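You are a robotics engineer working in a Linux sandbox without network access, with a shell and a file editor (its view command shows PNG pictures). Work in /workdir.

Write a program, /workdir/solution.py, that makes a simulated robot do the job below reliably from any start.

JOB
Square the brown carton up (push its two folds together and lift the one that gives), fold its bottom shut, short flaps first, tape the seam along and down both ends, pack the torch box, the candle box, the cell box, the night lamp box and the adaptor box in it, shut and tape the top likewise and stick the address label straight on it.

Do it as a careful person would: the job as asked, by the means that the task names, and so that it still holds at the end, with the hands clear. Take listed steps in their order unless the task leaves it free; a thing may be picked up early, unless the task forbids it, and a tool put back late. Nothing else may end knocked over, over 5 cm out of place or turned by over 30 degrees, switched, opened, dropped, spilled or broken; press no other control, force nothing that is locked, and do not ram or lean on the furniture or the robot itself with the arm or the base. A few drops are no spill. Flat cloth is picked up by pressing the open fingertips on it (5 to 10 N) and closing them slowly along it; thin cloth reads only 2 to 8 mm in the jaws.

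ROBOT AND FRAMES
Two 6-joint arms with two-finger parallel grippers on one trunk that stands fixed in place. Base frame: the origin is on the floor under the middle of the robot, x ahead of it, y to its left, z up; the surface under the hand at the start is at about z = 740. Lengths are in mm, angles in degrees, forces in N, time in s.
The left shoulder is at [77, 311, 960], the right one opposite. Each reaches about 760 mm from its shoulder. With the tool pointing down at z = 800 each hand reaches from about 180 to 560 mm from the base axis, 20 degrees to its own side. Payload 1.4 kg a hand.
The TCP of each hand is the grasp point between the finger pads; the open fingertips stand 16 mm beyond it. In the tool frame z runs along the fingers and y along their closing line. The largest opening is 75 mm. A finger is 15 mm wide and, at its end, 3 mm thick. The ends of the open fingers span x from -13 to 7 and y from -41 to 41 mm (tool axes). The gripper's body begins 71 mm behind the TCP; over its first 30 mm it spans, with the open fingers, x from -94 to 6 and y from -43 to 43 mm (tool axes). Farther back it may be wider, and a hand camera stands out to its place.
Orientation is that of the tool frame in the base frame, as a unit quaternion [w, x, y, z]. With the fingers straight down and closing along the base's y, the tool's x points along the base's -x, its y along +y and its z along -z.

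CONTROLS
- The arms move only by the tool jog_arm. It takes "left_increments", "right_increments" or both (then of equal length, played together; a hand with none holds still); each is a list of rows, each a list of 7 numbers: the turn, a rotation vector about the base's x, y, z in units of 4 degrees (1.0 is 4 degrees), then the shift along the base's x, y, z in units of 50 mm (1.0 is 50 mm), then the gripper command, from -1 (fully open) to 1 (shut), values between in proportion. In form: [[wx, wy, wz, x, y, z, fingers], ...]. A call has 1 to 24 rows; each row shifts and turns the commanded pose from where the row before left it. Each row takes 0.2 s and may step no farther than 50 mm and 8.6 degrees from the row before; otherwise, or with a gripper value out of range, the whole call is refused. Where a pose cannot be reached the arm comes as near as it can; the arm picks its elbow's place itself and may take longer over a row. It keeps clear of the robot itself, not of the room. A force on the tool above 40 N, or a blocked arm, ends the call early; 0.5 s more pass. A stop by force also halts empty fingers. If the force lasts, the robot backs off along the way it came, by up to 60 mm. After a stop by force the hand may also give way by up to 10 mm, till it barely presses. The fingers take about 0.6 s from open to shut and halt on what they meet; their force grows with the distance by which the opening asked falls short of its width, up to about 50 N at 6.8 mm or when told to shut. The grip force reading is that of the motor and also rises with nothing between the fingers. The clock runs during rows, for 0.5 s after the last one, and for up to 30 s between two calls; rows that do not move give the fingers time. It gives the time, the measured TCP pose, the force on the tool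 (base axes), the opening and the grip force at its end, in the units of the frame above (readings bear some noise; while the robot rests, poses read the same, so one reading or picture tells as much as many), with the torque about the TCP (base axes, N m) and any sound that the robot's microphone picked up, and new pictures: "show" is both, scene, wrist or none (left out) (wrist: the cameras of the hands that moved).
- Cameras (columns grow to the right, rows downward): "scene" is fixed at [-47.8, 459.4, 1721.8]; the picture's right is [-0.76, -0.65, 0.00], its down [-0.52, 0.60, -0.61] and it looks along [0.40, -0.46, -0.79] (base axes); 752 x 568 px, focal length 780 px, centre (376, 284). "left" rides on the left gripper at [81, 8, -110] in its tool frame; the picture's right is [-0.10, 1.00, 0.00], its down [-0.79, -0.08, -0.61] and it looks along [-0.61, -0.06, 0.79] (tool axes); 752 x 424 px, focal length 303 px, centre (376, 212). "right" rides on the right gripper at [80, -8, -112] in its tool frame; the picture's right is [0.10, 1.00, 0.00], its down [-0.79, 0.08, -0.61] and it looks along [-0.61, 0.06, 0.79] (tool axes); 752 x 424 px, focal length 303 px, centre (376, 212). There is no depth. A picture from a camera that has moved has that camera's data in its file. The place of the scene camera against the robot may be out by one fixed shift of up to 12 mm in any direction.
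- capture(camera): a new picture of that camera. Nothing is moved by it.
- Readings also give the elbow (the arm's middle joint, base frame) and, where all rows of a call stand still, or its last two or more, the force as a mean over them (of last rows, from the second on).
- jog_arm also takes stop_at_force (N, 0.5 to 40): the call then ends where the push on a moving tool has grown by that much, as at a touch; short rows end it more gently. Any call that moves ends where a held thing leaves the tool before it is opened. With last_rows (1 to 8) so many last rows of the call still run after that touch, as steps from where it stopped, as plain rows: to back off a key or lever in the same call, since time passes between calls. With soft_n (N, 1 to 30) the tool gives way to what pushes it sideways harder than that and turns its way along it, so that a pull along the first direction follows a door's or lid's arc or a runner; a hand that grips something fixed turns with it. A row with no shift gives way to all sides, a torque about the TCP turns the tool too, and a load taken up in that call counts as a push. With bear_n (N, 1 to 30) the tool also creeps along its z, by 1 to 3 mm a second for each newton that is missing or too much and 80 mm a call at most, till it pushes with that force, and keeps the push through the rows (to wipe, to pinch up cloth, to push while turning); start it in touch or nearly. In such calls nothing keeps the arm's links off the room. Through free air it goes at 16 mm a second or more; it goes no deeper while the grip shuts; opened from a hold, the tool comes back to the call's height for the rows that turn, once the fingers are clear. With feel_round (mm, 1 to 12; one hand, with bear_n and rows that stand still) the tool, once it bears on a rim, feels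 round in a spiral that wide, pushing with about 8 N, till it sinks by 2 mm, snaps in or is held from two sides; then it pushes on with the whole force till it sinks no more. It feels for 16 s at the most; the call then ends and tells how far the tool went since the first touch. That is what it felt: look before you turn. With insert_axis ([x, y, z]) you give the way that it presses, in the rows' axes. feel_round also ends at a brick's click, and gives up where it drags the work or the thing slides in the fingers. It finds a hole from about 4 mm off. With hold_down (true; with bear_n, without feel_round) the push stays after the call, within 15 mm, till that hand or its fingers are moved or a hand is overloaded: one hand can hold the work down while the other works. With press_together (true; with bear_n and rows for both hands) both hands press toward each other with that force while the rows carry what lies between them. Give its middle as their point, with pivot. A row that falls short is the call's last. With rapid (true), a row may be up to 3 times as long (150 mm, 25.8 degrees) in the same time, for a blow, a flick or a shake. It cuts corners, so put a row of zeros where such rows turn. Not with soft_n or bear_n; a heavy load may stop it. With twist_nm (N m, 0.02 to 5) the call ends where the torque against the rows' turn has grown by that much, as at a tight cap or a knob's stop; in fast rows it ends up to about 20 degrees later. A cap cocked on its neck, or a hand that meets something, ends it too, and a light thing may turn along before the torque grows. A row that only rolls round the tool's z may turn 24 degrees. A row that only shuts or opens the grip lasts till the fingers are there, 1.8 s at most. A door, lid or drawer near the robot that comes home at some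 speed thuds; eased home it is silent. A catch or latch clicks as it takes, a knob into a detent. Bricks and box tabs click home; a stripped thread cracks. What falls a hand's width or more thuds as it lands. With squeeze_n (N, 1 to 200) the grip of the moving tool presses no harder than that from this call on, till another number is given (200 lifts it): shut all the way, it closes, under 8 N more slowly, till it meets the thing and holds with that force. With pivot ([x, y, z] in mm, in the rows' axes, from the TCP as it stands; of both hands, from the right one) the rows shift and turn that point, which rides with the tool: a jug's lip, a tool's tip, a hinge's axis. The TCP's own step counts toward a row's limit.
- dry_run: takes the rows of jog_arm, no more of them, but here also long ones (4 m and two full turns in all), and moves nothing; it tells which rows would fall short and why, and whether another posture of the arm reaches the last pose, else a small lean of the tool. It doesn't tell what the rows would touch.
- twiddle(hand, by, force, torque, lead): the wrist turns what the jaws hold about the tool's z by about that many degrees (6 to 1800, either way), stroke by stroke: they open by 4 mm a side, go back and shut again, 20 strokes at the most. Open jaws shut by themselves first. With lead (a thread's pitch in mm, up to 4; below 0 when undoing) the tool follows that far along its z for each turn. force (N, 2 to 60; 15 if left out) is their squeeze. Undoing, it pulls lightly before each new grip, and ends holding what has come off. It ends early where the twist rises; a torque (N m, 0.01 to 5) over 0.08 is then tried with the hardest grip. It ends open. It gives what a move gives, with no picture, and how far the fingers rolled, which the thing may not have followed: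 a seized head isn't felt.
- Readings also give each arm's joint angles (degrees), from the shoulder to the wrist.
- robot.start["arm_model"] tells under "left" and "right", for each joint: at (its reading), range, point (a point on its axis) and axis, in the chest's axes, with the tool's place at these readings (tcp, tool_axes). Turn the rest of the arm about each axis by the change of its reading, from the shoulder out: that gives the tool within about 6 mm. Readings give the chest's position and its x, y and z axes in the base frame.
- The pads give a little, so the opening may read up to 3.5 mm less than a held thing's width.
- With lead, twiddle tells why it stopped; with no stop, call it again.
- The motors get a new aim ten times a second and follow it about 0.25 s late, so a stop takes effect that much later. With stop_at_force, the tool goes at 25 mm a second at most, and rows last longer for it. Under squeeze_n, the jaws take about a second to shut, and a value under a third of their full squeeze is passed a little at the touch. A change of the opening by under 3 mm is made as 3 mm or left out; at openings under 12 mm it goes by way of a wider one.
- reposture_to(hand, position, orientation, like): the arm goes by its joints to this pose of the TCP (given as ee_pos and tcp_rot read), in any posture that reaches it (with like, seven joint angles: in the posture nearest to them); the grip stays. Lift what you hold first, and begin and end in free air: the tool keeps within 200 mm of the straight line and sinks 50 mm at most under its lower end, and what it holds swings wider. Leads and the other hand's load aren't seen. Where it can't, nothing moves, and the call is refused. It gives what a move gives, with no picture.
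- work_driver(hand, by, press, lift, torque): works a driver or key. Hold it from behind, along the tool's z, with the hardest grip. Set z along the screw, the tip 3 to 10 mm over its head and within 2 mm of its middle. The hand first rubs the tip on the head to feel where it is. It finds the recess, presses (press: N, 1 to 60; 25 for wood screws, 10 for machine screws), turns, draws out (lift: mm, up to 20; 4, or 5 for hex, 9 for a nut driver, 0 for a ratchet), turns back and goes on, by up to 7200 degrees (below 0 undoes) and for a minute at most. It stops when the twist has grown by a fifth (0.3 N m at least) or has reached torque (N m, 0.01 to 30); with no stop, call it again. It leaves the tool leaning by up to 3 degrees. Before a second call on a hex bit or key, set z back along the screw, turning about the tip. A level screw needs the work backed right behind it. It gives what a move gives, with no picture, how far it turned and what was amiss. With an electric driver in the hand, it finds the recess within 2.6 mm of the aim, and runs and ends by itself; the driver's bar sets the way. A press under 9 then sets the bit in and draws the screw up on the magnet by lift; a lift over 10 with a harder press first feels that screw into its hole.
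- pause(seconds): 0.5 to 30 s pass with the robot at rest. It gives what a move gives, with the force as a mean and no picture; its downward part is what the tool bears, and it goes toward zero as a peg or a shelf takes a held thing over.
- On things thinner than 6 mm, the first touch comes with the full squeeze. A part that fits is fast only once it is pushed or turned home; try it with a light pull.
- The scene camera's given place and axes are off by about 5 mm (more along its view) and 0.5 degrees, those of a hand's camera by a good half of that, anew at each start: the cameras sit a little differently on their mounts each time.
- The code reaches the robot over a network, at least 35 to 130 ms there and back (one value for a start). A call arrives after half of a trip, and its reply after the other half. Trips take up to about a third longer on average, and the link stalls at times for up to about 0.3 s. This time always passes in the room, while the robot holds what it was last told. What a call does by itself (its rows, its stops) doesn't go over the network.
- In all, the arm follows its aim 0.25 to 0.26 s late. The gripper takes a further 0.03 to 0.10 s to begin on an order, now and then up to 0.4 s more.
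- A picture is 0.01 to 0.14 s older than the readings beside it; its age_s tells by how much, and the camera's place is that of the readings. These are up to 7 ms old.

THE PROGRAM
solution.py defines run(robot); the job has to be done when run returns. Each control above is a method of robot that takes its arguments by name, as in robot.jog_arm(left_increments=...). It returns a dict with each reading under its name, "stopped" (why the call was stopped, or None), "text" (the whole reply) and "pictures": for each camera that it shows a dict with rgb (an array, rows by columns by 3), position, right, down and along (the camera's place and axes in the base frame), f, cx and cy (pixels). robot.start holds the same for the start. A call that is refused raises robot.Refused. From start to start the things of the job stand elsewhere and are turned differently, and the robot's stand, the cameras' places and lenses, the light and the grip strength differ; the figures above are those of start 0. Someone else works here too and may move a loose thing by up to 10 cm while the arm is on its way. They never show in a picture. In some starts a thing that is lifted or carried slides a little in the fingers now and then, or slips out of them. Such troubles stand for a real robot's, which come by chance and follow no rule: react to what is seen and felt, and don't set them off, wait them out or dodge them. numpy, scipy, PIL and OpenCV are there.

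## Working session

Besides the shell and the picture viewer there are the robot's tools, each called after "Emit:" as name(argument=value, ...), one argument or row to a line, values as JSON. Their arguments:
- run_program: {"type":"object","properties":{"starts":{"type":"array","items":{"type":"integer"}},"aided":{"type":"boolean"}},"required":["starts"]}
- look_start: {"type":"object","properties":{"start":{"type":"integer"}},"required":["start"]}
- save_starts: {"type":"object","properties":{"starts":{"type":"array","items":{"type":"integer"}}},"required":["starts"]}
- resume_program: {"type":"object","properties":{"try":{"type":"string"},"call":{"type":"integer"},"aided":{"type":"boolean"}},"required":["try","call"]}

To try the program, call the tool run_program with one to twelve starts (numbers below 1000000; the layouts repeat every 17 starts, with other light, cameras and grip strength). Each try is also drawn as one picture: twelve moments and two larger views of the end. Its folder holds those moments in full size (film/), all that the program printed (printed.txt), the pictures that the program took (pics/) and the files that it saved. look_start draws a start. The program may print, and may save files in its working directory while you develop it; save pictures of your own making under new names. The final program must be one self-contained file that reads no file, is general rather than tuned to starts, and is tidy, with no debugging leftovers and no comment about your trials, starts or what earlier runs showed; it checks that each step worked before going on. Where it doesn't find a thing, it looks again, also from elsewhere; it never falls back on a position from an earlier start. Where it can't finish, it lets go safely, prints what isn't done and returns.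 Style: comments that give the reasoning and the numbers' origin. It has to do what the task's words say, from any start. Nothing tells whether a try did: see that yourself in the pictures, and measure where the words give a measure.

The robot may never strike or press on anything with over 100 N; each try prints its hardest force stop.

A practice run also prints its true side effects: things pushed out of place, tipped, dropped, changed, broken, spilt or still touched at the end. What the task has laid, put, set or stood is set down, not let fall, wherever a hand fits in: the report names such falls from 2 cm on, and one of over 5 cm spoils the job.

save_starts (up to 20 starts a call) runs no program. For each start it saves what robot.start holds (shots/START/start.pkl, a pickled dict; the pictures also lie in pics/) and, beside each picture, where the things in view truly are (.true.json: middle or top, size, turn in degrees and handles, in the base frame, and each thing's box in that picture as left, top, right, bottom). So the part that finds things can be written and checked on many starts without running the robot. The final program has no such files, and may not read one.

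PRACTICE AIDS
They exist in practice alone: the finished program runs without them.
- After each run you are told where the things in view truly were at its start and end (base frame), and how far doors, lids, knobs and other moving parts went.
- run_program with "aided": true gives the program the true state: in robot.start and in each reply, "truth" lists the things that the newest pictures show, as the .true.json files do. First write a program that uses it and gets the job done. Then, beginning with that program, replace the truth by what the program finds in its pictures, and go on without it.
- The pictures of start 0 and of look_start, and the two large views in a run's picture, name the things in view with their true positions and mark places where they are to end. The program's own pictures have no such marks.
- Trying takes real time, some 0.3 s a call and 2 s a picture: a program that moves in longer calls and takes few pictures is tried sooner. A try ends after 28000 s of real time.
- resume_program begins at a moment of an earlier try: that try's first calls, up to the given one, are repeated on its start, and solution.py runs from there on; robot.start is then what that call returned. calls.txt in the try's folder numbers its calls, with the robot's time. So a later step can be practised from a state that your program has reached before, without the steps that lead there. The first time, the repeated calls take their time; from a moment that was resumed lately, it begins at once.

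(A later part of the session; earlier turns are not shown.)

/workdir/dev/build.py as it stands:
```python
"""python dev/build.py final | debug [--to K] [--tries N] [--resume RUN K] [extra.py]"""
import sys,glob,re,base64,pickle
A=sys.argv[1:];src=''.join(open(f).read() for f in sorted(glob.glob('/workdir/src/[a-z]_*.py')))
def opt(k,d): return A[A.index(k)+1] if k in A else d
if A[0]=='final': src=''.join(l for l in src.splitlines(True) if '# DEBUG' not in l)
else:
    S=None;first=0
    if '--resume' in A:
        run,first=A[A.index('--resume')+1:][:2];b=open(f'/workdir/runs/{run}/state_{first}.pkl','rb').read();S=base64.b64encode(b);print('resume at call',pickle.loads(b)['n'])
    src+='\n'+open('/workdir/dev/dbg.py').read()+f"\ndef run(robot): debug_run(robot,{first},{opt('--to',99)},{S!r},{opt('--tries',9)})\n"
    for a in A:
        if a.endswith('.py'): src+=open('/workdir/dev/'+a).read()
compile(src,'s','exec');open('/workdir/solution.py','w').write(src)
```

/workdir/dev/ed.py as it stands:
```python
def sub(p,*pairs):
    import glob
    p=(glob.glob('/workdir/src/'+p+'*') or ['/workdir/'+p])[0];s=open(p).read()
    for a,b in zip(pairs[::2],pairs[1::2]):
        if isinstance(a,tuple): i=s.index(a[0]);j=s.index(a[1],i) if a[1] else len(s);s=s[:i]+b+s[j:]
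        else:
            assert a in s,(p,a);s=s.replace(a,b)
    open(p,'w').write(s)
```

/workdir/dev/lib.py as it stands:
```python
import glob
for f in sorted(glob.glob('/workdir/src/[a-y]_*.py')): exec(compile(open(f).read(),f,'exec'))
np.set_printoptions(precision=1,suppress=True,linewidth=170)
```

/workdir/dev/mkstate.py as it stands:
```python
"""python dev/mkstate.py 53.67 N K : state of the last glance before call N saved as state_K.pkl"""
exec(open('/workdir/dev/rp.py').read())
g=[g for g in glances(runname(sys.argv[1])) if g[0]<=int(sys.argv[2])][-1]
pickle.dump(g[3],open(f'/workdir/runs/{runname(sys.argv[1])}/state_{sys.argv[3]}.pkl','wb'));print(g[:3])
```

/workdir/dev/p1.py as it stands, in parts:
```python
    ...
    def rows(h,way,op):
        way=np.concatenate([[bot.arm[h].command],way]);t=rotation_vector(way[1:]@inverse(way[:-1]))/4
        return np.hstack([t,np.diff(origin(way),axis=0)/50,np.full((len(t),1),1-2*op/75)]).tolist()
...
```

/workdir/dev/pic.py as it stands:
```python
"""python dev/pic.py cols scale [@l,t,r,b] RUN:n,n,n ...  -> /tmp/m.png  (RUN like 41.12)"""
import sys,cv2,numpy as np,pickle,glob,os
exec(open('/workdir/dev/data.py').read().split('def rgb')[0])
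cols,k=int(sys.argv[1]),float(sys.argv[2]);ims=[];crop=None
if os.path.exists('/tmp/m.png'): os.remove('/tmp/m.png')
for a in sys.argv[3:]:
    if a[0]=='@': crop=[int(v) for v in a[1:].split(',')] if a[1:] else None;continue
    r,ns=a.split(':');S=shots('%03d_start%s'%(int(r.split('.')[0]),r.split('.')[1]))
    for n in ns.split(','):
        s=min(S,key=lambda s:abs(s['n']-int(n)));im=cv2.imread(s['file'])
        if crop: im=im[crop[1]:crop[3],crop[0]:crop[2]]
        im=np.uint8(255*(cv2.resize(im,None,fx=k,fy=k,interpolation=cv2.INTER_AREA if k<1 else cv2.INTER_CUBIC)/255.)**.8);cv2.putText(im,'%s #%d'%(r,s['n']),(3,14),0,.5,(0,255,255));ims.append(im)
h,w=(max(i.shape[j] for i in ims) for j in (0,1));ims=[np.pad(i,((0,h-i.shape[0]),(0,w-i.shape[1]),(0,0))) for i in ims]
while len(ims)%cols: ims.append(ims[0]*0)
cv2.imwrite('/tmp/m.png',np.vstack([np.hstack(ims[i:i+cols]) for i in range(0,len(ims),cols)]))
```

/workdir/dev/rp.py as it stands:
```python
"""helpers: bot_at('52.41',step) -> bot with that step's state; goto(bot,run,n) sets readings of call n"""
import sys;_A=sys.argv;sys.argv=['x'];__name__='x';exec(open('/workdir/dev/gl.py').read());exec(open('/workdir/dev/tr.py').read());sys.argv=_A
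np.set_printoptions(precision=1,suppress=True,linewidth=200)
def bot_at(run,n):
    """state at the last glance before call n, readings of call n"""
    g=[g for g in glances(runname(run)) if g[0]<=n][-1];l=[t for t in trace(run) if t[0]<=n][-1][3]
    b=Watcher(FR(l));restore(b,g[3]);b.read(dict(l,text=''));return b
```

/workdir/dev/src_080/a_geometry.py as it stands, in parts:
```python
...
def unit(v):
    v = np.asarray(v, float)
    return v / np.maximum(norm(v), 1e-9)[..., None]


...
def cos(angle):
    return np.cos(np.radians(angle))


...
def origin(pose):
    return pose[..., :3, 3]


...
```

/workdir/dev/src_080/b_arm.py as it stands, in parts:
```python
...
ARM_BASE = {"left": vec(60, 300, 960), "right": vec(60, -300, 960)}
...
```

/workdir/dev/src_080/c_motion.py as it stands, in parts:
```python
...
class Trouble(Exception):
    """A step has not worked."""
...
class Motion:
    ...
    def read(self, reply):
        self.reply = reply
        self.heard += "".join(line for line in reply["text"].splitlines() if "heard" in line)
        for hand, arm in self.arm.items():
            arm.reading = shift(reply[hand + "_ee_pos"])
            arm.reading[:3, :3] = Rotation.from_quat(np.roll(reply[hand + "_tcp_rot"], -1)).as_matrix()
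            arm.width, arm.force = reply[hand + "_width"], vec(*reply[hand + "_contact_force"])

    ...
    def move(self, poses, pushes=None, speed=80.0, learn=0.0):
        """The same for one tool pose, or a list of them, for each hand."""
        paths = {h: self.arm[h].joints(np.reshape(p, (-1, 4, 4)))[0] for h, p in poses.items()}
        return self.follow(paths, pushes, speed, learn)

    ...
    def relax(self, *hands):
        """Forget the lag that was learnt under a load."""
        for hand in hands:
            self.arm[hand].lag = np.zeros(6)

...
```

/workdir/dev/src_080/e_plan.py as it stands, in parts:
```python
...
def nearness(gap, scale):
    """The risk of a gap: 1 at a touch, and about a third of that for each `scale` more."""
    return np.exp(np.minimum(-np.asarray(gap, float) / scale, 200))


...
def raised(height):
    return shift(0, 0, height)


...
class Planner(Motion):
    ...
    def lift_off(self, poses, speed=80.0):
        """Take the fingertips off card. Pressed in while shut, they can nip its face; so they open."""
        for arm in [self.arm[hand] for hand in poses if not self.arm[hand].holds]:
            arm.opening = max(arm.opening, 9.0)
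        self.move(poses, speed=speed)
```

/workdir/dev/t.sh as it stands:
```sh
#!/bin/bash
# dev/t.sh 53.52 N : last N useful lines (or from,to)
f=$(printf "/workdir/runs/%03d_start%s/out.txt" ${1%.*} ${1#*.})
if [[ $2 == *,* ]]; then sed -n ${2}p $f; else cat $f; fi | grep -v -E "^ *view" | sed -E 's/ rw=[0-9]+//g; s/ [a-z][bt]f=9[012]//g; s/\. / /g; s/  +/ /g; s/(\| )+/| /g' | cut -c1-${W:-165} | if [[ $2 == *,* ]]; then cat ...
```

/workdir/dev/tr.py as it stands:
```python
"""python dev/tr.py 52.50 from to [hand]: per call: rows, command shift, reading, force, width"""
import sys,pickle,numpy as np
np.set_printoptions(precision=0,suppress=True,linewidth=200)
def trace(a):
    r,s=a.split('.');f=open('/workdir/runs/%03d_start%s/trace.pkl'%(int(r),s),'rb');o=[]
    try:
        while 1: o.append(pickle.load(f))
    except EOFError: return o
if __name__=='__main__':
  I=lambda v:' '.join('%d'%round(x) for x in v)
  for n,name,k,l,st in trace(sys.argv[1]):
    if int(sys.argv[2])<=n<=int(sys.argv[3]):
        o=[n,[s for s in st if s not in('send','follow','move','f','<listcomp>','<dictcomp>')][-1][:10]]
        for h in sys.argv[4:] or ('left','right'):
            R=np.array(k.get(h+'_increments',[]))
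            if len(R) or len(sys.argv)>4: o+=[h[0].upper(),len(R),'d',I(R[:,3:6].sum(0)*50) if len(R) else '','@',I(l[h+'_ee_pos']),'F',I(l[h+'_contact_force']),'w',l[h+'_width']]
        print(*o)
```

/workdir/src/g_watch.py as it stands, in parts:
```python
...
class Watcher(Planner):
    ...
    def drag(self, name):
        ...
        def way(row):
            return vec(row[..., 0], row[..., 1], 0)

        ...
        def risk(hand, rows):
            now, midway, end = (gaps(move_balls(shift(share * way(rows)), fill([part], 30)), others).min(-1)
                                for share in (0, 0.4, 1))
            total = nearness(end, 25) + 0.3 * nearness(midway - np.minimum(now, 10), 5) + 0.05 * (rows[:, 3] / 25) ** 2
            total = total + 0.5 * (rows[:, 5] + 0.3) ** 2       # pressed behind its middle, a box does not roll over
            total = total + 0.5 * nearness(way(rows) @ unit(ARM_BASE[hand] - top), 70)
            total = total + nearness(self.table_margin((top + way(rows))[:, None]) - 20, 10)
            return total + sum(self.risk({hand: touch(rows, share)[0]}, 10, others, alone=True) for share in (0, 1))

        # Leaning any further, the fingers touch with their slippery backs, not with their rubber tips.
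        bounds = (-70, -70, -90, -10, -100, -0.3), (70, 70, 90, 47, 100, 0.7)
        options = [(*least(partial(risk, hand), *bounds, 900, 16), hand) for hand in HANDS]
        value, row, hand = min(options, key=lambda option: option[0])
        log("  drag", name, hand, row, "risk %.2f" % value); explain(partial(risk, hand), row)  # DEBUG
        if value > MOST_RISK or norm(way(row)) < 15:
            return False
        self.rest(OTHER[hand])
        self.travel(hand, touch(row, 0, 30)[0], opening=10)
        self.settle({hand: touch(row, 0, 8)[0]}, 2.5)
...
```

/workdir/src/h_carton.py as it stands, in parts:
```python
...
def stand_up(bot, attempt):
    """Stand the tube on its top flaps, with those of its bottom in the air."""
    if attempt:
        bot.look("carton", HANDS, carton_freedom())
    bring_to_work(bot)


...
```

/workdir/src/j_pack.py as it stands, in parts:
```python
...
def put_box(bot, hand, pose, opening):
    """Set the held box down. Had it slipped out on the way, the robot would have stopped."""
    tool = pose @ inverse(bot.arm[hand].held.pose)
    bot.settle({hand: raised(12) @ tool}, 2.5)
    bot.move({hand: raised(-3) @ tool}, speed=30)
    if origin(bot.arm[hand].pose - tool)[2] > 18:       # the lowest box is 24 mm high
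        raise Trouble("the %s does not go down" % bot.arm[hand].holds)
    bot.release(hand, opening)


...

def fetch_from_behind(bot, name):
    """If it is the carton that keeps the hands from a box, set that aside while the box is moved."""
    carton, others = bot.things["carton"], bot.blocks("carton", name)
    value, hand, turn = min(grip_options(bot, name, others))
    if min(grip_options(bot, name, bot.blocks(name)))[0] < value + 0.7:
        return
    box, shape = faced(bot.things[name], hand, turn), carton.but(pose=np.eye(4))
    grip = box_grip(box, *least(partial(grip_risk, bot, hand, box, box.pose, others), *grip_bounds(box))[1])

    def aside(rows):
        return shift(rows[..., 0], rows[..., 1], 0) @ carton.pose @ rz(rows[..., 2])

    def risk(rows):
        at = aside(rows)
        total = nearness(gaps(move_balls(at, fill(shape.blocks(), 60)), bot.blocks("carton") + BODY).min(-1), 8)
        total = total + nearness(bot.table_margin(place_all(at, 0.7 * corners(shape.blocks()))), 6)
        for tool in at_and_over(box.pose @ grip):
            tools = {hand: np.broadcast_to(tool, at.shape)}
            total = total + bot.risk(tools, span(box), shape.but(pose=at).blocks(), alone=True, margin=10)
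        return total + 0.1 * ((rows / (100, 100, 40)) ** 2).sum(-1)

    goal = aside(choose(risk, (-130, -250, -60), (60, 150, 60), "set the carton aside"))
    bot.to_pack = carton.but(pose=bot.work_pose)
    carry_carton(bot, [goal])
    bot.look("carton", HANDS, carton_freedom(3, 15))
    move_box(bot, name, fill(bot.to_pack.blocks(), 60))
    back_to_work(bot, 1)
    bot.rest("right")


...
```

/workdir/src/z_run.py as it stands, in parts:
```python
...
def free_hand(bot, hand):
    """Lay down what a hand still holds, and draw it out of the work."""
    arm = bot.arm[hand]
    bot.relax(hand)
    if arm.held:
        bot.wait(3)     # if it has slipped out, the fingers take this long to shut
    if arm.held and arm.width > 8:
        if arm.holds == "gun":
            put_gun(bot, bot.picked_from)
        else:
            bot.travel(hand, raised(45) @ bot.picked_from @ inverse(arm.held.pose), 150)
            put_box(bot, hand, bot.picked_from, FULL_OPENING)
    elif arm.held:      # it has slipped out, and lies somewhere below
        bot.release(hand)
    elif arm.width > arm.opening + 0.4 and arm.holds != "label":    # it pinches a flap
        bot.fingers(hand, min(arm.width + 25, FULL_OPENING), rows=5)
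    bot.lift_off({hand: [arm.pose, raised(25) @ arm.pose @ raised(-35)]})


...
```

```bash
cd /workdir; export OMP_NUM_THREADS=1 OPENBLAS_NUM_THREADS=1; W=170 dev/t.sh 81.211 1,140; python dev/mkstate.py 80.212 672 12; python dev/build.py debug --tries 14 --resume 080_start212 12
```

```text
== 8 packing the cell box call 670 t=1132 cpu=0
 see #673 cell box 0.95 [636 67 752.] -40.5
 plan move the cell box [ 0.2 49.7 7.3 0 326.5 -118.2 22.6] risk 4.79
 why risk150:-118 grip_risk4:-3 | risk4:4 | finger:1 grip_risk4:-3 | finger:3
 by right 90
 drag cell box right [-12.5 -70 47 47 -1.9 0.3] risk 1.25
 why risk70:46 | |
 see #684 cell box 0.87 [637 70 752.] -39.5
 plan move the cell box [ -7.1 49.7 9 0.1 328.1 -117.7 22.3] risk 4.94
 why risk150:-118 grip_risk4:-4 | risk4:5 | finger:2 grip_risk4:-4 | finger:3 | joint:4
 by right 90
 drag cell box right [-12.7 -70 47.5 47 -3.9 0.5] risk 1.44
 why risk70:47 | risk4:6 |
 >> 689 stopped in row 7 (right hand): the force on the tool passed its limit at 40 N (the readings are from after the stop); the commanded pose is now the measured one
!! TROUBLE stopped in row 7 (right hand): the force on the tool passed its limit at 40 N (the readings are from after the stop); the commanded pose is now the measured on
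 #692 
 see #699 carton 0.95 [443 88 791.] -28.3 c 92.5 [-3 -4 -2 2.]
 see #703 cell box 0.90 [637 70 752.] -39.8
 plan set the carton aside [-24.5 -25.9 -20.4] risk 0.15
 plan carry the carton [-4.7 18.9 0 14 0 ] risk 0.01
 by left 3
 see #707 carton 0.95 [443 88 792.] -28.6 c 93.0 [-4 -2 -1 0.]
 see #720 carton 0.97 [418 67 791.] -48.5 c 92.6 [-2 -1 -2 1.]
 plan move the cell box [ -3 40.2 -0.1 -0 379.4 -116.3 -13.7] risk 0.54
 why risk150:-116 | |
 by left 0
 see #724 cell box 0.94 [636 67 752.] -39.6
 width 48.0
 see #743 carton 0.96 [418 67 791.] -48.4 c 92.2 [-2 -2 -2 3.]
 plan carry the carton [-4 19 0.3 14 0.3] risk 0.01
 by left 3
 see #748 carton 0.96 [419 65 793.] -49.1 c 92.5 [-2 -1 -1 2.]
 see #761 carton 0.94 [438 83 792.] -27.9 c 92.6 [-3 -4 -1 3.]
 plan move the cell box [ 2.2 9.3 0.3 -0 334.2 -116.4 14.8] risk 0.74
 why risk150:-116 | |
 by right 0
 see #766 cell box 0.94 [ 377 -116 752.] -14.0
 width 48.0
 plan pack the cell box [ 23.3 6.2 10.2 -6.6 -6.7 -12.8 -3.2 8.2 12.9] risk 0.81
 why rim:7 | rim:7 rim:7 | |
 see #778 cell box 0.94 [ 335 -117 752.] 14.6
 width 48.0
 held cell box [-2 -0.1 -2.4] [ 0.2 0.5 -0.1] 3.6
 see #785 cell box 0.92 [453 74 951.] -27.6
 see #785 cell box 0.91 [451 75 948.] -27.7
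 see #788 carton 0.96 [440 84 792.] -27.6 c 92.6 [-3 -2 -1 2.]
 plan pack the cell box [ 11.2 -20 -4.4 -2.1 -9.7 5.1 13.6] risk 0.52
 why rim:7 | rim:7 | |
 #799 
 slot
== 9 packing the night lamp box call 799 t=1350 cpu=35
 see #802 night lamp box 0.92 [294 -36 760.] -90.6
 plan move the night lamp box [ 2 28.1 1.1 0.3 362 -63 -9.3] risk 0.37
 by right 0
 see #806 night lamp box 0.91 [292 -35 760.] 89.2
 width 49.0
 plan pack the night lamp box [ 6.2 30.9 12 0.9 -8.1 -9.5 -4.4 -3.5 1.4] risk 0.48
 why rim:8 | rim:9 rim:7 | |
 see #819 night lamp box 0.89 [363 -63 760.] -8.7
 width 49.0
 held night lamp box [-1.1 0.5 0.3] [ 0.2 -0.9 -0.1] 2.0
 see #826 night lamp box 0.89 [489 60 968.] -27.6
 see #826 night lamp box 0.87 [487 60 968.] -27.6
 see #829 carton 0.97 [438 82 792.] -27.8 c 92.8 [-3 -2 -1 3.]
 plan pack the night lamp box [ 12 -7 -6.7 -19.3 -10.6 -0.9 7 ] risk 0.47
 why rim:9 | rim:9 rim:8 | |
 #837 
 slot
== 10 packing the adaptor box call 837 t=1413 cpu=42
 see #840 adaptor box 0.92 [708 131 760.] 88.8
 plan move the adaptor box [ 10 50 0 -4.5 347.4 -76.1 -55.9] risk 1.98
 why risk150:-76 grip_risk4:-0 | grip_risk4:-0 | |
 by left 90
 drag adaptor box left [-58 29.1 -47.9 47 72.6 -0.3] risk 0.57
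 why risk70:61 | |
 see #852 adaptor box 0.92 [651 156 760.] -90.5
 plan move the adaptor box [ -9.7 24.2 18.7 0.1 357.3 -51.9 -30 ] risk 0.92
 why risk150:-52 | |
 by left 0
 see #855 adaptor box 0.90 [650 154 760.] -90.5
 width 54.6
 >> 866 stopped in row 1 (left hand): the force on the tool passed its limit at 40 N (the readings are from after the stop); the commanded pose is now the measured one
!! TROUBLE stopped in row 1 (left hand): the force on the tool passed its limit at 40 N (the readings are from after the stop); the commanded pose is now the measured one
 #869 
 see #876 carton 0.95 [438 82 792.] -27.7 c 92.5 [-2 -2 -2 3.]
 see #880 adaptor box 0.89 [364 -54 760.] -28.0
 plan pack the adaptor box [ 5.1 42 11.8 -3 -12.5 -30.5 -4.4 -20.3 -0.7] risk 0.49
 why wall:4 | |
 see #883 adaptor box 0.92 [366 -53 760.] -28.3
 width 49.0
 held adaptor box [-1 0.9 5.9] [-0.1 9.4 0 ] 11.7
 see #891 adaptor box 0.90 [501 50 960.] -27.8
 see #891 adaptor box 0.89 [498 50 965.] -27.8
 see #894 carton 0.97 [439 84 792.] -27.4 c 92.5 [-3 -2 -1 2.]
 plan pack the adaptor box [ 12 -4.8 -11.6 -21.9 -4.6 -15.4 -11.1] risk 0.48
 why wall:4 | rim:8 | |
 #902 
 slot
== end call 902 t=1518 cpu=59
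 #904 
END all done
(666, 'carton', ('left', 'scene'))
resume at call 666
```

```bash
cd /workdir; export OMP_NUM_THREADS=1 OPENBLAS_NUM_THREADS=1; python dev/tr.py 81.211 685 692 right; python dev/tr.py 81.211 856 869 left;  python dev/pic.py 3 0.8 81.211:689,867,869
```

```text
685 travel R 17 d 20 141 -84 @ 628 59 812 F -6 -4 0 w 9.9
686 settle R 2 d -1 1 -24 @ 629 61 794 F 5 2 0 w 9.9
687 settle R 1 d 1 0 1 @ 629 60 793 F -5 -4 0 w 9.9
688 drag R 7 d -28 -15 -57 @ 629 64 782 F 2 1 5 w 9.9
689 drag R 7 d -2 -53 5 @ 621 17 763 F -1 0 1 w 9.9
690 anchor R 0 d  @ 621 17 763 F -1 0 0 w 9.9
691 anchor R 0 d  @ 621 17 765 F -4 -2 0 w 9.9
856 settle L 4 d 7 -14 -48 @ 646 170 766 F -8 1 1 w 71.9
857 fingers L 7 d 0 0 0 @ 648 169 770 F 2 0 2 w 54.6
858 pick_box L 4 d -9 12 52 @ 633 182 802 F 11 -2 -2 w 50.5
859 travel L 24 d -273 -284 67 @ 361 -103 884 F 2 -2 0 w 49.3
860 travel L 4 d -34 62 -71 @ 330 -44 815 F 1 -1 0 w 49.3
861 settle L 3 d 18 -5 -28 @ 346 -46 790 F -2 2 2 w 49.3
862 settle L 1 d -3 0 -5 @ 346 -48 789 F -2 2 4 w 49.3
863 settle L 1 d -3 7 -8 @ 347 -47 789 F -1 -2 8 w 49.3
864 settle L 1 d -3 2 -4 @ 347 -47 788 F -3 2 7 w 49.3
865 put_box L 4 d -3 2 -18 @ 347 -46 786 F -4 3 13 w 49.6
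866 fingers L 3 d 0 0 0 @ 344 -44 769 F 0 -1 0 w 71.6
867 anchor L 0 d  @ 344 -44 769 F 1 0 -1 w 71.6
868 anchor L 0 d  @ 344 -44 769 F 0 0 1 w 71.6
```

View /tmp/m.png

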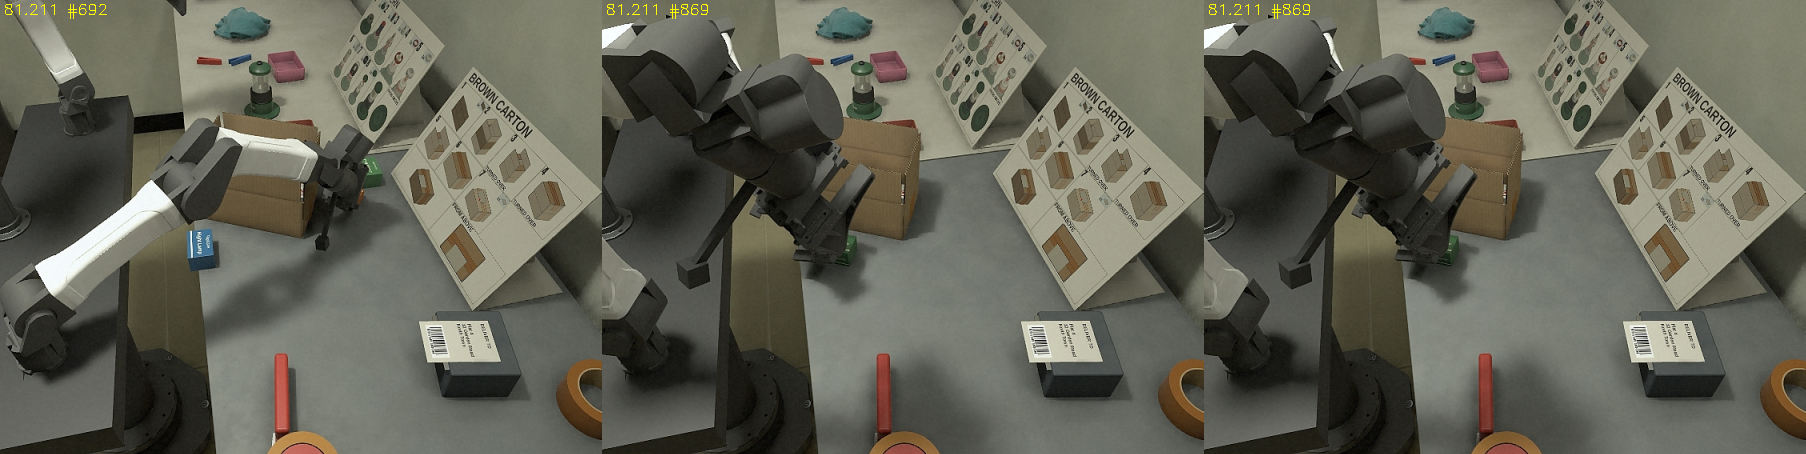

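```bash
cd /workdir; export OMP_NUM_THREADS=1 OPENBLAS_NUM_THREADS=1; grep -v DEBUG src/c_motion.py | sed -n '/def relax/,/def fingers/p'; python - <<'E'
exec(open('/workdir/dev/ed.py').read())
sub('g_', """        # Leaning any further, the fingers touch with their slippery backs, not with their rubber tips.
""", "", """            total = total + 0.5 * nearness(way(rows) @ unit(ARM_BASE[hand] - top), 70)
""", """            total = total + nearness(24 - rows[:, 3] * np.abs(cos(rows[:, 4])), 3)  # the fingers' sides are slippery
            total = total + 0.5 * nearness(way(rows) @ unit(ARM_BASE[hand] - top), 70)
""", "(70, 70, 90, 47, 100, 0.7)", "(70, 70, 90, 48, 100, 0.7)")
sub('j_', '''    if origin(bot.arm[hand].pose - tool)[2] > 18:       # the lowest box is 24 mm high
        raise Trouble("the %s does not go down" % bot.arm[hand].holds)
''', '''    short = origin(bot.arm[hand].pose - tool)[2]
    if short > 18:      # the lowest box is 24 mm high
        raise Trouble("the %s does not go down" % bot.arm[hand].holds)
    if short > 4:       # it sits lower in the fingers, and the hand would drop as they open
        bot.relax(hand)
''', '''def fetch_from_behind(bot, name):
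    """If it is the carton that keeps the hands from a box, set that aside while the box is moved."""''',
'''def fetch_from_behind(bot, name, bearable):
    """If the carton adds more than that to the risk in taking a box, set it aside while the box is moved."""''',
"< value + 0.7:", "< value + bearable:",
'''    if attempt:
        fetch_from_behind(bot, name)
''','''    fetch_from_behind(bot, name, 0.7 if attempt else 1.5)
''')
E
python dev/build.py debug --tries 14 --resume 080_start212 12
```

```text
    def relax(self, *hands):
        """Forget the lag that was learnt under a load."""
        for hand in hands:
            self.arm[hand].lag = np.zeros(6)

    def fingers(self, hand, opening, squeeze=200, rows=3):
resume at call 666
```

Emit:
resume_program(
  try="080_start212",
  call=672,
)

```text
start 212: the program ran to its end; ended at 980 s after 1 calls; force stops 0; side effects: none; picture: runs/082_start212/film.png
truly, at the start (base frame, mm): torch box middle [354.0, 309.0, 759.0], turned 134.0 degrees; brown carton inside top [393.0, 43.0, 818.0], turned -119.0 degrees; candle box middle [325.0, 206.0, 755.0], turned -2.0 degrees; cell box middle [480.0, 302.0, 752.0], turned -168.0 degrees; night lamp box middle [574.0, 205.0, 760.0], turned -175.0 degrees; adaptor box middle [624.0, 298.0, 760.0], turned -56.0 degrees; address label middle [601.0, -161.0, 815.0], turned -85.0 degrees; red tape gun middle [420.0, -335.0, 769.0], turned -11.0 degrees; brown carton left bottom flap middle [374.0, 93.0, 748.0], turned to 0.0 degrees (shut 90.0, open 0.0); brown carton front bottom flap middle [354.0, 64.0, 742.0], turned to 0.0 degrees (shut 90.0, open 0.0); brown carton right top flap middle [418.0, -182.0, 744.0], turned to -0.0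 degrees (shut 90.0, open 0.0); brown carton right wall middle [344.0, -141.0, 744.0], turned to 2.0 degrees (shut 90.0, open 0.0); brown carton back top flap middle [438.0, -153.0, 751.0], turned to 0.0 degrees (shut 90.0, open 0.0); brown carton left wall middle [449.0, 52.0, 748.0], turned to 2.0 degrees (shut 90.0, open 0.0); brown carton back wall middle [360.0, -110.0, 751.0], turned to 178.0 degrees (shut 90.0, open 0.0); brown carton right bottom flap middle [269.0, -100.0, 744.0], turned to -0.0 degrees (shut 90.0, open 0.0)
truly, at the end (base frame, mm): brown carton middle [417.0, 8.0, 792.0], turned 154.0 degrees; torch box middle [468.0, 27.0, 766.0], turned 157.0 degrees; brown carton inside top [451.0, 77.0, 748.0], turned 154.0 degrees; candle box middle [496.0, 90.0, 762.0], turned -25.0 degrees; cell box middle [458.0, 109.0, 787.0], turned 154.0 degrees; night lamp box middle [483.0, 15.0, 805.0], turned 156.0 degrees; adaptor box middle [524.0, 76.0, 799.0], turned -22.0 degrees; address label middle [601.0, -161.0, 815.0], turned -85.0 degrees; brown carton back top flap middle [466.0, 121.0, 866.0], turned to 53.3 degrees (shut 90.0, open 0.0); brown carton right top flap middle [383.0, 112.0, 839.0], turned to 90.3 degrees (shut 90.0, open 0.0); red tape gun middle [557.0, -307.0, 797.0], turned -104.0 degrees; label feeder middle [627.0, -159.0, 777.0], turned -85.0 degrees; brown carton right wall middle [348.0, 128.0, 792.0], turned to 87.5 degrees (shut 90.0, open 0.0); brown carton back wall middle [480.0, 148.0, 792.0], turned to 92.5 degrees (shut 90.0, open 0.0); brown carton front top flap middle [431.0, 35.0, 866.0], turned to 52.4 degrees (shut 90.0, open 0.0); brown carton left top flap middle [514.0, 44.0, 840.0], turned to 88.7 degrees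 (shut 90.0, open 0.0)
truly, parts that move: brown carton left bottom flap turns from 90 (shut) to 0 (open) degrees: 0 at the start, 0 to 156.9 on the way, 89.7 at the end; brown carton front bottom flap turns from 90 (shut) to 0 (open) degrees: 0 at the start, -13.4 to 90.4 on the way, 90 at the end; brown carton right top flap turns from 90 (shut) to 0 (open) degrees: -0 at the start, -0 to 149.6 on the way, 90.3 at the end; brown carton right wall turns from 90 (shut) to 0 (open) degrees: 2 at the start, 2 to 135 on the way, 87.5 at the end; brown carton back top flap turns from 90 (shut) to 0 (open) degrees: 0 at the start, -1.3 to 90.4 on the way, 53.3 at the end; brown carton left wall turns from 90 (shut) to 0 (open) degrees: 2 at the start, 2 to 135 on the way, 87.5 at the end; brown carton back wall turns from 90 (shut) to 0 (open) degrees: 178 at the start, 45 to 178 on the way, 92.5 at the end; brown carton right bottom flap turns from 90 (shut) to 0 (open) degrees: -0 at the start, -4.7 to 142.3 on the way, 89.7 at the end
```

```bash
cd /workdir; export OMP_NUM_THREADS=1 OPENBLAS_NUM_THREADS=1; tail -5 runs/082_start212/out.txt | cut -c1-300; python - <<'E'
exec(open('/workdir/dev/ed.py').read())
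sub('j_', '''    if short > 4:       # it sits lower in the fingers, and the hand would drop as they open
        bot.relax(hand)
''','''    if short > 4:       # it sits lower in the fingers, and the hand would drop as they open
        bot.relax(hand)
        bot.move({hand: raised(short - 3) @ tool}, speed=30)
''')
E
python dev/mkstate.py 80.212 683 12; python dev/build.py debug --tries 14 --resume 080_start212 12; grep -v DEBUG src/c_motion.py | sed -n '/def move/,/def relax/p'
```

```text
  File "solution.py", line 2388, in find_gun
    gun = bot.look("gun", ["right"], SLIDES, bot.things["gun"].tumbled())
                                             ~~~~~~~~~~^^^^^^^
KeyError: 'gun'

(680, 'carton', ('left', 'right', 'scene'))
resume at call 680
    def move(self, poses, pushes=None, speed=80.0, learn=0.0):
        """The same for one tool pose, or a list of them, for each hand."""
        paths = {h: self.arm[h].joints(np.reshape(p, (-1, 4, 4)))[0] for h, p in poses.items()}
        return self.follow(paths, pushes, speed, learn)

    def settle(self, poses, within=1.5, speed=80.0):
        """Go to poses in free air and correct until the fingertips are there."""
        for _ in range(4):
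            self.move(poses, speed=speed, learn=0.9)
            if any(int(newtons) > 7 for newtons in re.findall(r"leant on .* up to (\d+) N", self.reply["text"])):
                self.elbow_room += 10
                raise Trouble("something is in the arm's way")
            if any(norm(self.arm[hand].force) > 15 for hand in poses):     # more than the joints' friction
                raise Trouble("something is in the hand's way")
            if all(norm(origin(self.arm[h].pose) - origin(p)) < within for h, p in poses.items()):
                break

    def relax(self, *hands):
```

Emit:
resume_program(
  try="080_start212",
  call=683,
)

```text
start 212: the program ran to its end; ended at 1259 s after 180 calls; force stops 0; side effects: none; picture: runs/083_start212/film.png
truly, at the start (base frame, mm): torch box middle [354.0, 309.0, 759.0], turned 134.0 degrees; brown carton inside top [393.0, 43.0, 818.0], turned -119.0 degrees; candle box middle [325.0, 206.0, 755.0], turned -2.0 degrees; cell box middle [480.0, 302.0, 752.0], turned -168.0 degrees; night lamp box middle [574.0, 205.0, 760.0], turned -175.0 degrees; adaptor box middle [624.0, 298.0, 760.0], turned -56.0 degrees; address label middle [601.0, -161.0, 815.0], turned -85.0 degrees; red tape gun middle [420.0, -335.0, 769.0], turned -11.0 degrees; brown carton left bottom flap middle [374.0, 93.0, 748.0], turned to 0.0 degrees (shut 90.0, open 0.0); brown carton front bottom flap middle [354.0, 64.0, 742.0], turned to 0.0 degrees (shut 90.0, open 0.0); brown carton right top flap middle [418.0, -182.0, 744.0], turned to -0.0 degrees (shut 90.0, open 0.0); brown carton right wall middle [344.0, -141.0, 744.0], turned to 2.0 degrees (shut 90.0, open 0.0); brown carton back top flap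 middle [438.0, -153.0, 751.0], turned to 0.0 degrees (shut 90.0, open 0.0); brown carton left wall middle [449.0, 52.0, 748.0], turned to 2.0 degrees (shut 90.0, open 0.0); brown carton back wall middle [360.0, -110.0, 751.0], turned to 178.0 degrees (shut 90.0, open 0.0); brown carton right bottom flap middle [269.0, -100.0, 744.0], turned to -0.0 degrees (shut 90.0, open 0.0)
truly, at the end (base frame, mm): brown carton middle [417.0, 8.0, 792.0], turned 154.0 degrees; address label middle [444.0, 80.0, 845.0], turned -116.0 degrees; brown carton right top flap middle [382.0, 112.0, 839.0], turned to 90.3 degrees (shut 90.0, open 0.0); brown carton back top flap middle [462.0, 115.0, 843.0], turned to 90.3 degrees (shut 90.0, open 0.0); leaking battery middle [375.0, 530.0, 771.0], turned -90.0 degrees; brown carton right wall middle [347.0, 128.0, 792.0], turned to 87.5 degrees (shut 90.0, open 0.0); brown carton back wall middle [479.0, 149.0, 792.0], turned to 92.5 degrees (shut 90.0, open 0.0); brown carton front top flap middle [434.0, 43.0, 843.0], turned to 90.3 degrees (shut 90.0, open 0.0); lantern hood middle [455.0, 680.0, 874.0], turned -90.0 degrees; scrap tray middle [525.0, 515.0, 755.0], turned -93.0 degrees; brown carton left top flap middle [513.0, 45.0, 839.0], turned to 89.9 degrees (shut 90.0, open 0.0); lantern globe middle [455.0, 680.0, 834.0], turned -90.0 degrees; reflector middle [455.0, 680.0, 820.0], turned -90.0 degrees
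truly, parts that move: brown carton left bottom flap turns from 90 (shut) to 0 (open) degrees: 0 at the start, 0 to 89.7 on the way, 89.7 at the end; brown carton front bottom flap turns from 90 (shut) to 0 (open) degrees: 0 at the start, 0 to 90 on the way, 90 at the end; brown carton right top flap turns from 90 (shut) to 0 (open) degrees: -0 at the start, -0 to 90.3 on the way, 90.3 at the end; brown carton right wall turns from 90 (shut) to 0 (open) degrees: 2 at the start, 2 to 87.5 on the way, 87.5 at the end; brown carton back top flap turns from 90 (shut) to 0 (open) degrees: 0 at the start, 0 to 90.3 on the way, 90.3 at the end; brown carton left wall turns from 90 (shut) to 0 (open) degrees: 2 at the start, 2 to 87.5 on the way, 87.5 at the end; brown carton back wall turns from 90 (shut) to 0 (open) degrees: 178 at the start, 92.5 to 178 on the way, 92.5 at the end; brown carton right bottom flap turns from 90 (shut) to 0 (open) degrees: -0 at the start, -0 to 89.7 on the way, 89.7 at the end
```

```bash
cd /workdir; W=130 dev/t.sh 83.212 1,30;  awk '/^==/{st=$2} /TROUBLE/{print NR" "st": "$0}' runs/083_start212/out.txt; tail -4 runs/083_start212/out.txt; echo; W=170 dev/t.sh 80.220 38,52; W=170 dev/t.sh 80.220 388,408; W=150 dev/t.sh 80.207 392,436
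```

```text
== 12 taping the top call 680 t=997 cpu=0
 see #683 gun 0.95 [ 554 -226 825.] -104.4
 plan move the gun [ 0 -20 -0 293.4 -213.3 -80.4] risk 5140.73
 why | joint:2 finger:-13 palm:5 | joint:-26 refusal2:-6 | |
 drag gun right [-70 -70 10.3 5 100 -0.3] risk 0.36
 why | risk70:77 | |
 see #695 gun 0.88 [ 506 -252 763.] -101.9
 plan move the gun [ 42 -5.1 0.4 302.7 -357.7 90 ] risk 0.05
 see #698 gun 0.88 [ 505 -251 767.] -101.7
 see #713 gun 0.96 [ 300 -358 769.] 90.0
 see #716 gun 0.80 [ 301 -356 769.] 90.6
 see #722 carton 0.93 [444 74 789.] -26.2 c 91.5 [86 53 93 50.]
 held gun [-4.2 0.6 1.5] [-0 -3.6 -0.2] 15.4
 see #727 gun 0.73 [ 590 0 1151.] 7.4
 see #727 gun 0.84 [ 591 1 1147.] -30.4
 (150.5, 0, 85) [149.4 -0.2 -0.1] -0.0 
 plan hold the carton [-70 0 0 -2.6 31.2 0 ] risk 0.01
 see #732 carton 0.91 [443 74 790.] -26.3 c 91.1 [87 52 93 51.]
 hold [-86.6 0.2 -5 ]
 #737 
 (137.5, -47, 85) [137 -0.4 -46.1] -0.1 
 (121.5, -47, 85) [119.6 -3.1 -55.3] -0.4 rip
 (121.5, -26, 85) [119.8 -2.1 -36.9] -0.6 snap, rip
 (121.5, -5, 85) [120 -1.6 -14.5] -0.6 
 (104, 18, 75) [109.8 2.7 17 ] 0.4 
 (104, 18, 75) [97.3 4.3 17.6] 0.5 rip
  label at [-4.4  0.2 53.9] 0.5
== end call 858 t=1256 cpu=20
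   #860 
END all done

 table 0.7 [ 1.3 -1 3.8]
 meet [-0.3 -3.8 0.9] [ 2.2 -2 -0.4]
 meet [-0.6 -6.9 0.6] [-1.8 -3.2 1.5]
 13 [ 6 -10 -1.] 42.0 [ 1 -6 -2.] 2.5
 25 [ 5 -3 -1.] 41.8 [ 3 -6 -0.] 2.6
 36 [ 4 -2 2.] 41.8 [ 3 -6 0.] 2.7
 #92 
 >> 95 stopped in row 2 (left hand): the force on the tool passed its limit at 40 N (the readings are from after the stop); the commanded pose is now the measured one
!! TROUBLE stopped in row 2 (left hand): the force on the tool passed its limit at 40 N (the readings are from after the stop); the commanded pose is now the measured one
 #98 
 see #108 carton 0.96 [ 541 -191 759.] -91.4 c 11.7 [0 0 0 0.]
 plan square up [ 17 -7.1 18.7 -2.5 -41 -39.3 -49.4 -25.8] risk 0.12
 plan stand the carton [456.2 -35.9 -39.7] risk 0.46
 #725 
 slot
== 11 folding the top call 725 t=1167 cpu=151
 see #730 carton 0.93 [455 108 793.] -23.9 c 92.4 [-2 -3 1 3.]
 plan fold the flaps [ 15.4 36.3 -15.3 -40 -24 21.1 -9.2 10.7 50 8.7 8.9 0 39.1 12.9] risk 0.18
 plan fold the flaps [ 19.5 15.3 -9 12.3 -16.7 -90.8 20.7 0.4 10.8 40 28.6 5.8 7.2 -21.7] risk 4.48
 why palm:3 | risk0.05:-0 | palm:1 | palm:1
!! TROUBLE no room to fold the flaps
 #732 
 see #739 carton 0.96 [456 108 793.] -24.3 c 92.6 [-2 -2 1 2.]
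 plan fold the flaps [ 21.7 39.1 -14.7 -20 -24 57.6 2.3 27.5 50 0 16.4 0.1 55.3 1.5] risk 0.18
 see #745 carton 0.96 [453 109 794.] -23.8 c 92.2 [-3 -2 3 -1.]
 #753 
 see #761 carton 0.97 [455 109 793.] -24.4 c 92.5 [-2 -5 1 -8.]
 plan fold the flaps [ 6 38 -27.3 -40 -23.8 15.5 -11.1 8.9 47.7 7 11.3 0 83.6 12.2] risk 0.27
 (-125.5, -35, 45) [-122 0.1 -26.1] 0.7 
 (-125.5, -50, 45) [-122.4 2.4 -38 ] 1.2 
 (-137.5, -50, 45) [-136.3 1.6 -46.6] 0.6 
 (-137.5, -20, 45) [-138.3 4.8 -16 ] 1.1 
 (-125.5, -20, 45) [-121.2 -3.3 -16.2] -0.0 
 (-125.5, -35, 45) [-121.8 0.4 -25 ] 0.8 
 (-125.5, -50, 45) [-122 2 -37.4] 1.4 
 (-137.5, -50, 45) [-136.7 -3.3 -50.3] -0.5 
 (-137.5, -20, 45) [-136.5 -3.3 -22.9] -0.6 
 (-125.5, -20, 45) [-122 -7.3 -19.8] -0.8 
 (-125.5, -35, 45) [-122.1 -5.4 -35.6] -1.1 rip
 (-125.5, -50, 45) [-122.3 -1.8 -42.4] 0.1 
 #693 
 (-150.5, -45, 56) [-152.3 1.5 -41.8] 0.5 
 (-160.5, 20, 75) [-159.8 -0.3 20.8] 0.3 
 (-160.5, 60, 75) [-160.9 -0.2 60.4] 0.2 snap
 (-160.5, 100, 75) [-160.1 0.1 101.5] 0.3 
!! TROUBLE the tape has a gap
 #700 
 see #718 carton 0.79 [451 79 791.] -26.8 c 92.5 [ 92 82 95 105.]
 see #721 gun 0.93 [ 272 -508 769.] 34.3
 see #724 gun 0.91 [ 274 -504 769.] 34.5
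 see #730 carton 0.95 [452 79 790.] -26.7 c 91.7 [87 55 95 49.]
 >> 731 stopped in row 8 (right hand): the held thing left the tool; the commanded pose is now the measured one
!! TROUBLE stopped in row 8 (right hand): the held thing left the tool; the commanded pose is now the measured one
 #734 
 see #744 carton 0.92 [453 79 792.] -26.9 c 92.0 [88 54 95 49.]
 see #747 gun 0.96 [ 518 -483 768.] 83.0
 see #750 gun 0.93 [ 518 -477 768.] 83.5
 see #756 carton 0.97 [453 77 791.] -26.9 c 91.6 [87 55 95 49.]
 held gun [1.9 0.3 1.6] [-0.4 0.5 0 ] 3.4
 see #761 gun 0.86 [ 597 -5 1140.] -10.2
 see #761 gun 0.83 [ 596 -7 1141.] -4.4
 (150.5, 0, 85) [149.5 1.8 6.3] 2.5 
 plan hold the carton [-70 0 0 -1.3 30.1 0 ] risk 0.01
 see #766 carton 0.94 [453 78 791.] -26.6 c 90.8 [87 53 95 50.]
 hold [-84.9 2.8 -3.7]
```

```bash
cd /workdir; export OMP_NUM_THREADS=1 OPENBLAS_NUM_THREADS=1; python dev/tr.py 80.220 88 97; grep -h "risk" runs/080_start*/out.txt runs/079*/out.txt | grep "plan" | sed 's/\[.*\]//' | awk '{v=$NF; $NF=""; k=$0; n[k]++; if(v>m[k])m[k]=v; if(v>2)b[k]++} END{for(k in n) print k, n[k], "max", m[k], "over2", b[k]+0}' | sort
```

```text
88 meet_fold R 3 d -5 19 0 @ 471 -362 768 F -2 -3 2 w 41.8
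89 raise_fold R 3 d 1 15 24 @ 476 -355 785 F 1 -6 -2 w 42.0
90 raise_fold R 4 d -3 14 28 @ 475 -337 813 F 3 -6 0 w 41.8
91 raise_fold R 3 d -3 16 22 @ 475 -321 840 F 3 -6 0 w 41.8
93 wait
94 leave_fold R 11 d 11 -97 -37 @ 469 -388 800 F 0 -1 -2 w 41.5
95 lift_off L 11 d 9 -42 139 @ 390 -75 760 F 0 1 0 w 10.0
96 anchor
97 anchor
plan carry the carton risk  33 max 0.36 over2 0
plan fold the flaps risk  62 max 4.48 over2 4
plan hold the carton risk  54 max 0.21 over2 0
plan lay the gun down risk  24 max 0.02 over2 0
plan make way for the flap risk  12 max 0.24 over2 0
plan move the adaptor box risk  26 max 3.54 over2 5
plan move the candle box risk  25 max 9.44 over2 3
plan move the cell box risk  43 max 6.94 over2 22
plan move the gun risk  27 max 40.60 over2 2
plan move the night lamp box risk  18 max 2.63 over2 4
plan move the torch box risk  7 max 1.28 over2 0
plan pack the adaptor box risk  24 max 0.72 over2 0
plan pack the candle box risk  26 max 0.90 over2 0
plan pack the cell box risk  24 max 1.15 over2 0
plan pack the night lamp box risk  25 max 0.71 over2 0
plan pack the torch box risk  28 max 0.64 over2 0
plan press the label on risk  22 max 0.29 over2 0
plan slide the carton risk  12 max 0.13 over2 0
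plan square up risk  57 max 0.91 over2 0
plan stand the carton risk  128 max 1.16 over2 0
plan take the label risk  11 max 0.39 over2 0
plan turn the carton over risk  13 max 0.56 over2 0
```

```bash
cd /workdir; export OMP_NUM_THREADS=1 OPENBLAS_NUM_THREADS=1; python - <<'E'
exec(open('/workdir/dev/ed.py').read())
sub('e_', '''        """Take the fingertips off card. Pressed in while shut, they can nip its face; so they open."""
''','''        """Take the fingertips off card. Pressed in while shut, they can nip its face; so they open,
        once they have stopped pressing."""
        self.move({hand: self.arm[hand].pose for hand in poses})
''')
sub('z_', "bot.lift_off({hand: [arm.pose, raised(25) @ arm.pose @ raised(-35)]})", "bot.lift_off({hand: raised(25) @ arm.pose @ raised(-35)})")
E
grep -n "lift_off" -B3 src/[hi]_* | grep -v DEBUG | cut -c1-170; python dev/sim.py 1 --over 15 2>&1 | cut -c1-170; python dev/build.py debug --tries 14
```

```text
src/h_carton.py-259-    if raise_fold(bot, row, (13, 25, CRACKED), lambda angle: 2 + angle / 20):
src/h_carton.py-260-        bot.wait(5)
src/h_carton.py-261-    leave_fold(bot, row, 0.38)
src/h_carton.py:262:    bot.lift_off({"left": [pin(bed, row, ahead - 2, 8)[0], pin(bed, row, -15, 16)[0], pin(bed, row, -22, 70)[0]]})
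--
src/h_carton.py-630-
src/h_carton.py-631-def leave_flaps(bot, pushers, rest):
src/h_carton.py-632-    """Let the flaps spring back against the fingertips, and lift these off."""
src/h_carton.py:633:    bot.lift_off({p.hand: [p.touch((p.last + rest) / 2, 3)[0], p.touch(rest, 3)[0],
--
src/i_tape.py-305-        try:
src/i_tape.py-306-            for stage in TEAR_OFF:
src/i_tape.py-307-                self.go([stage])
src/i_tape.py:308:            bot.lift_off({"left": self.hold(40)[0]}, 150)
1 ok sim 911s calls 507 pics 180 cpu 109s 
     fold the flaps  risk 2.25 (palm:5 | | | | | | risk0.05:0 | | | | palm:6 risk2:2)
```

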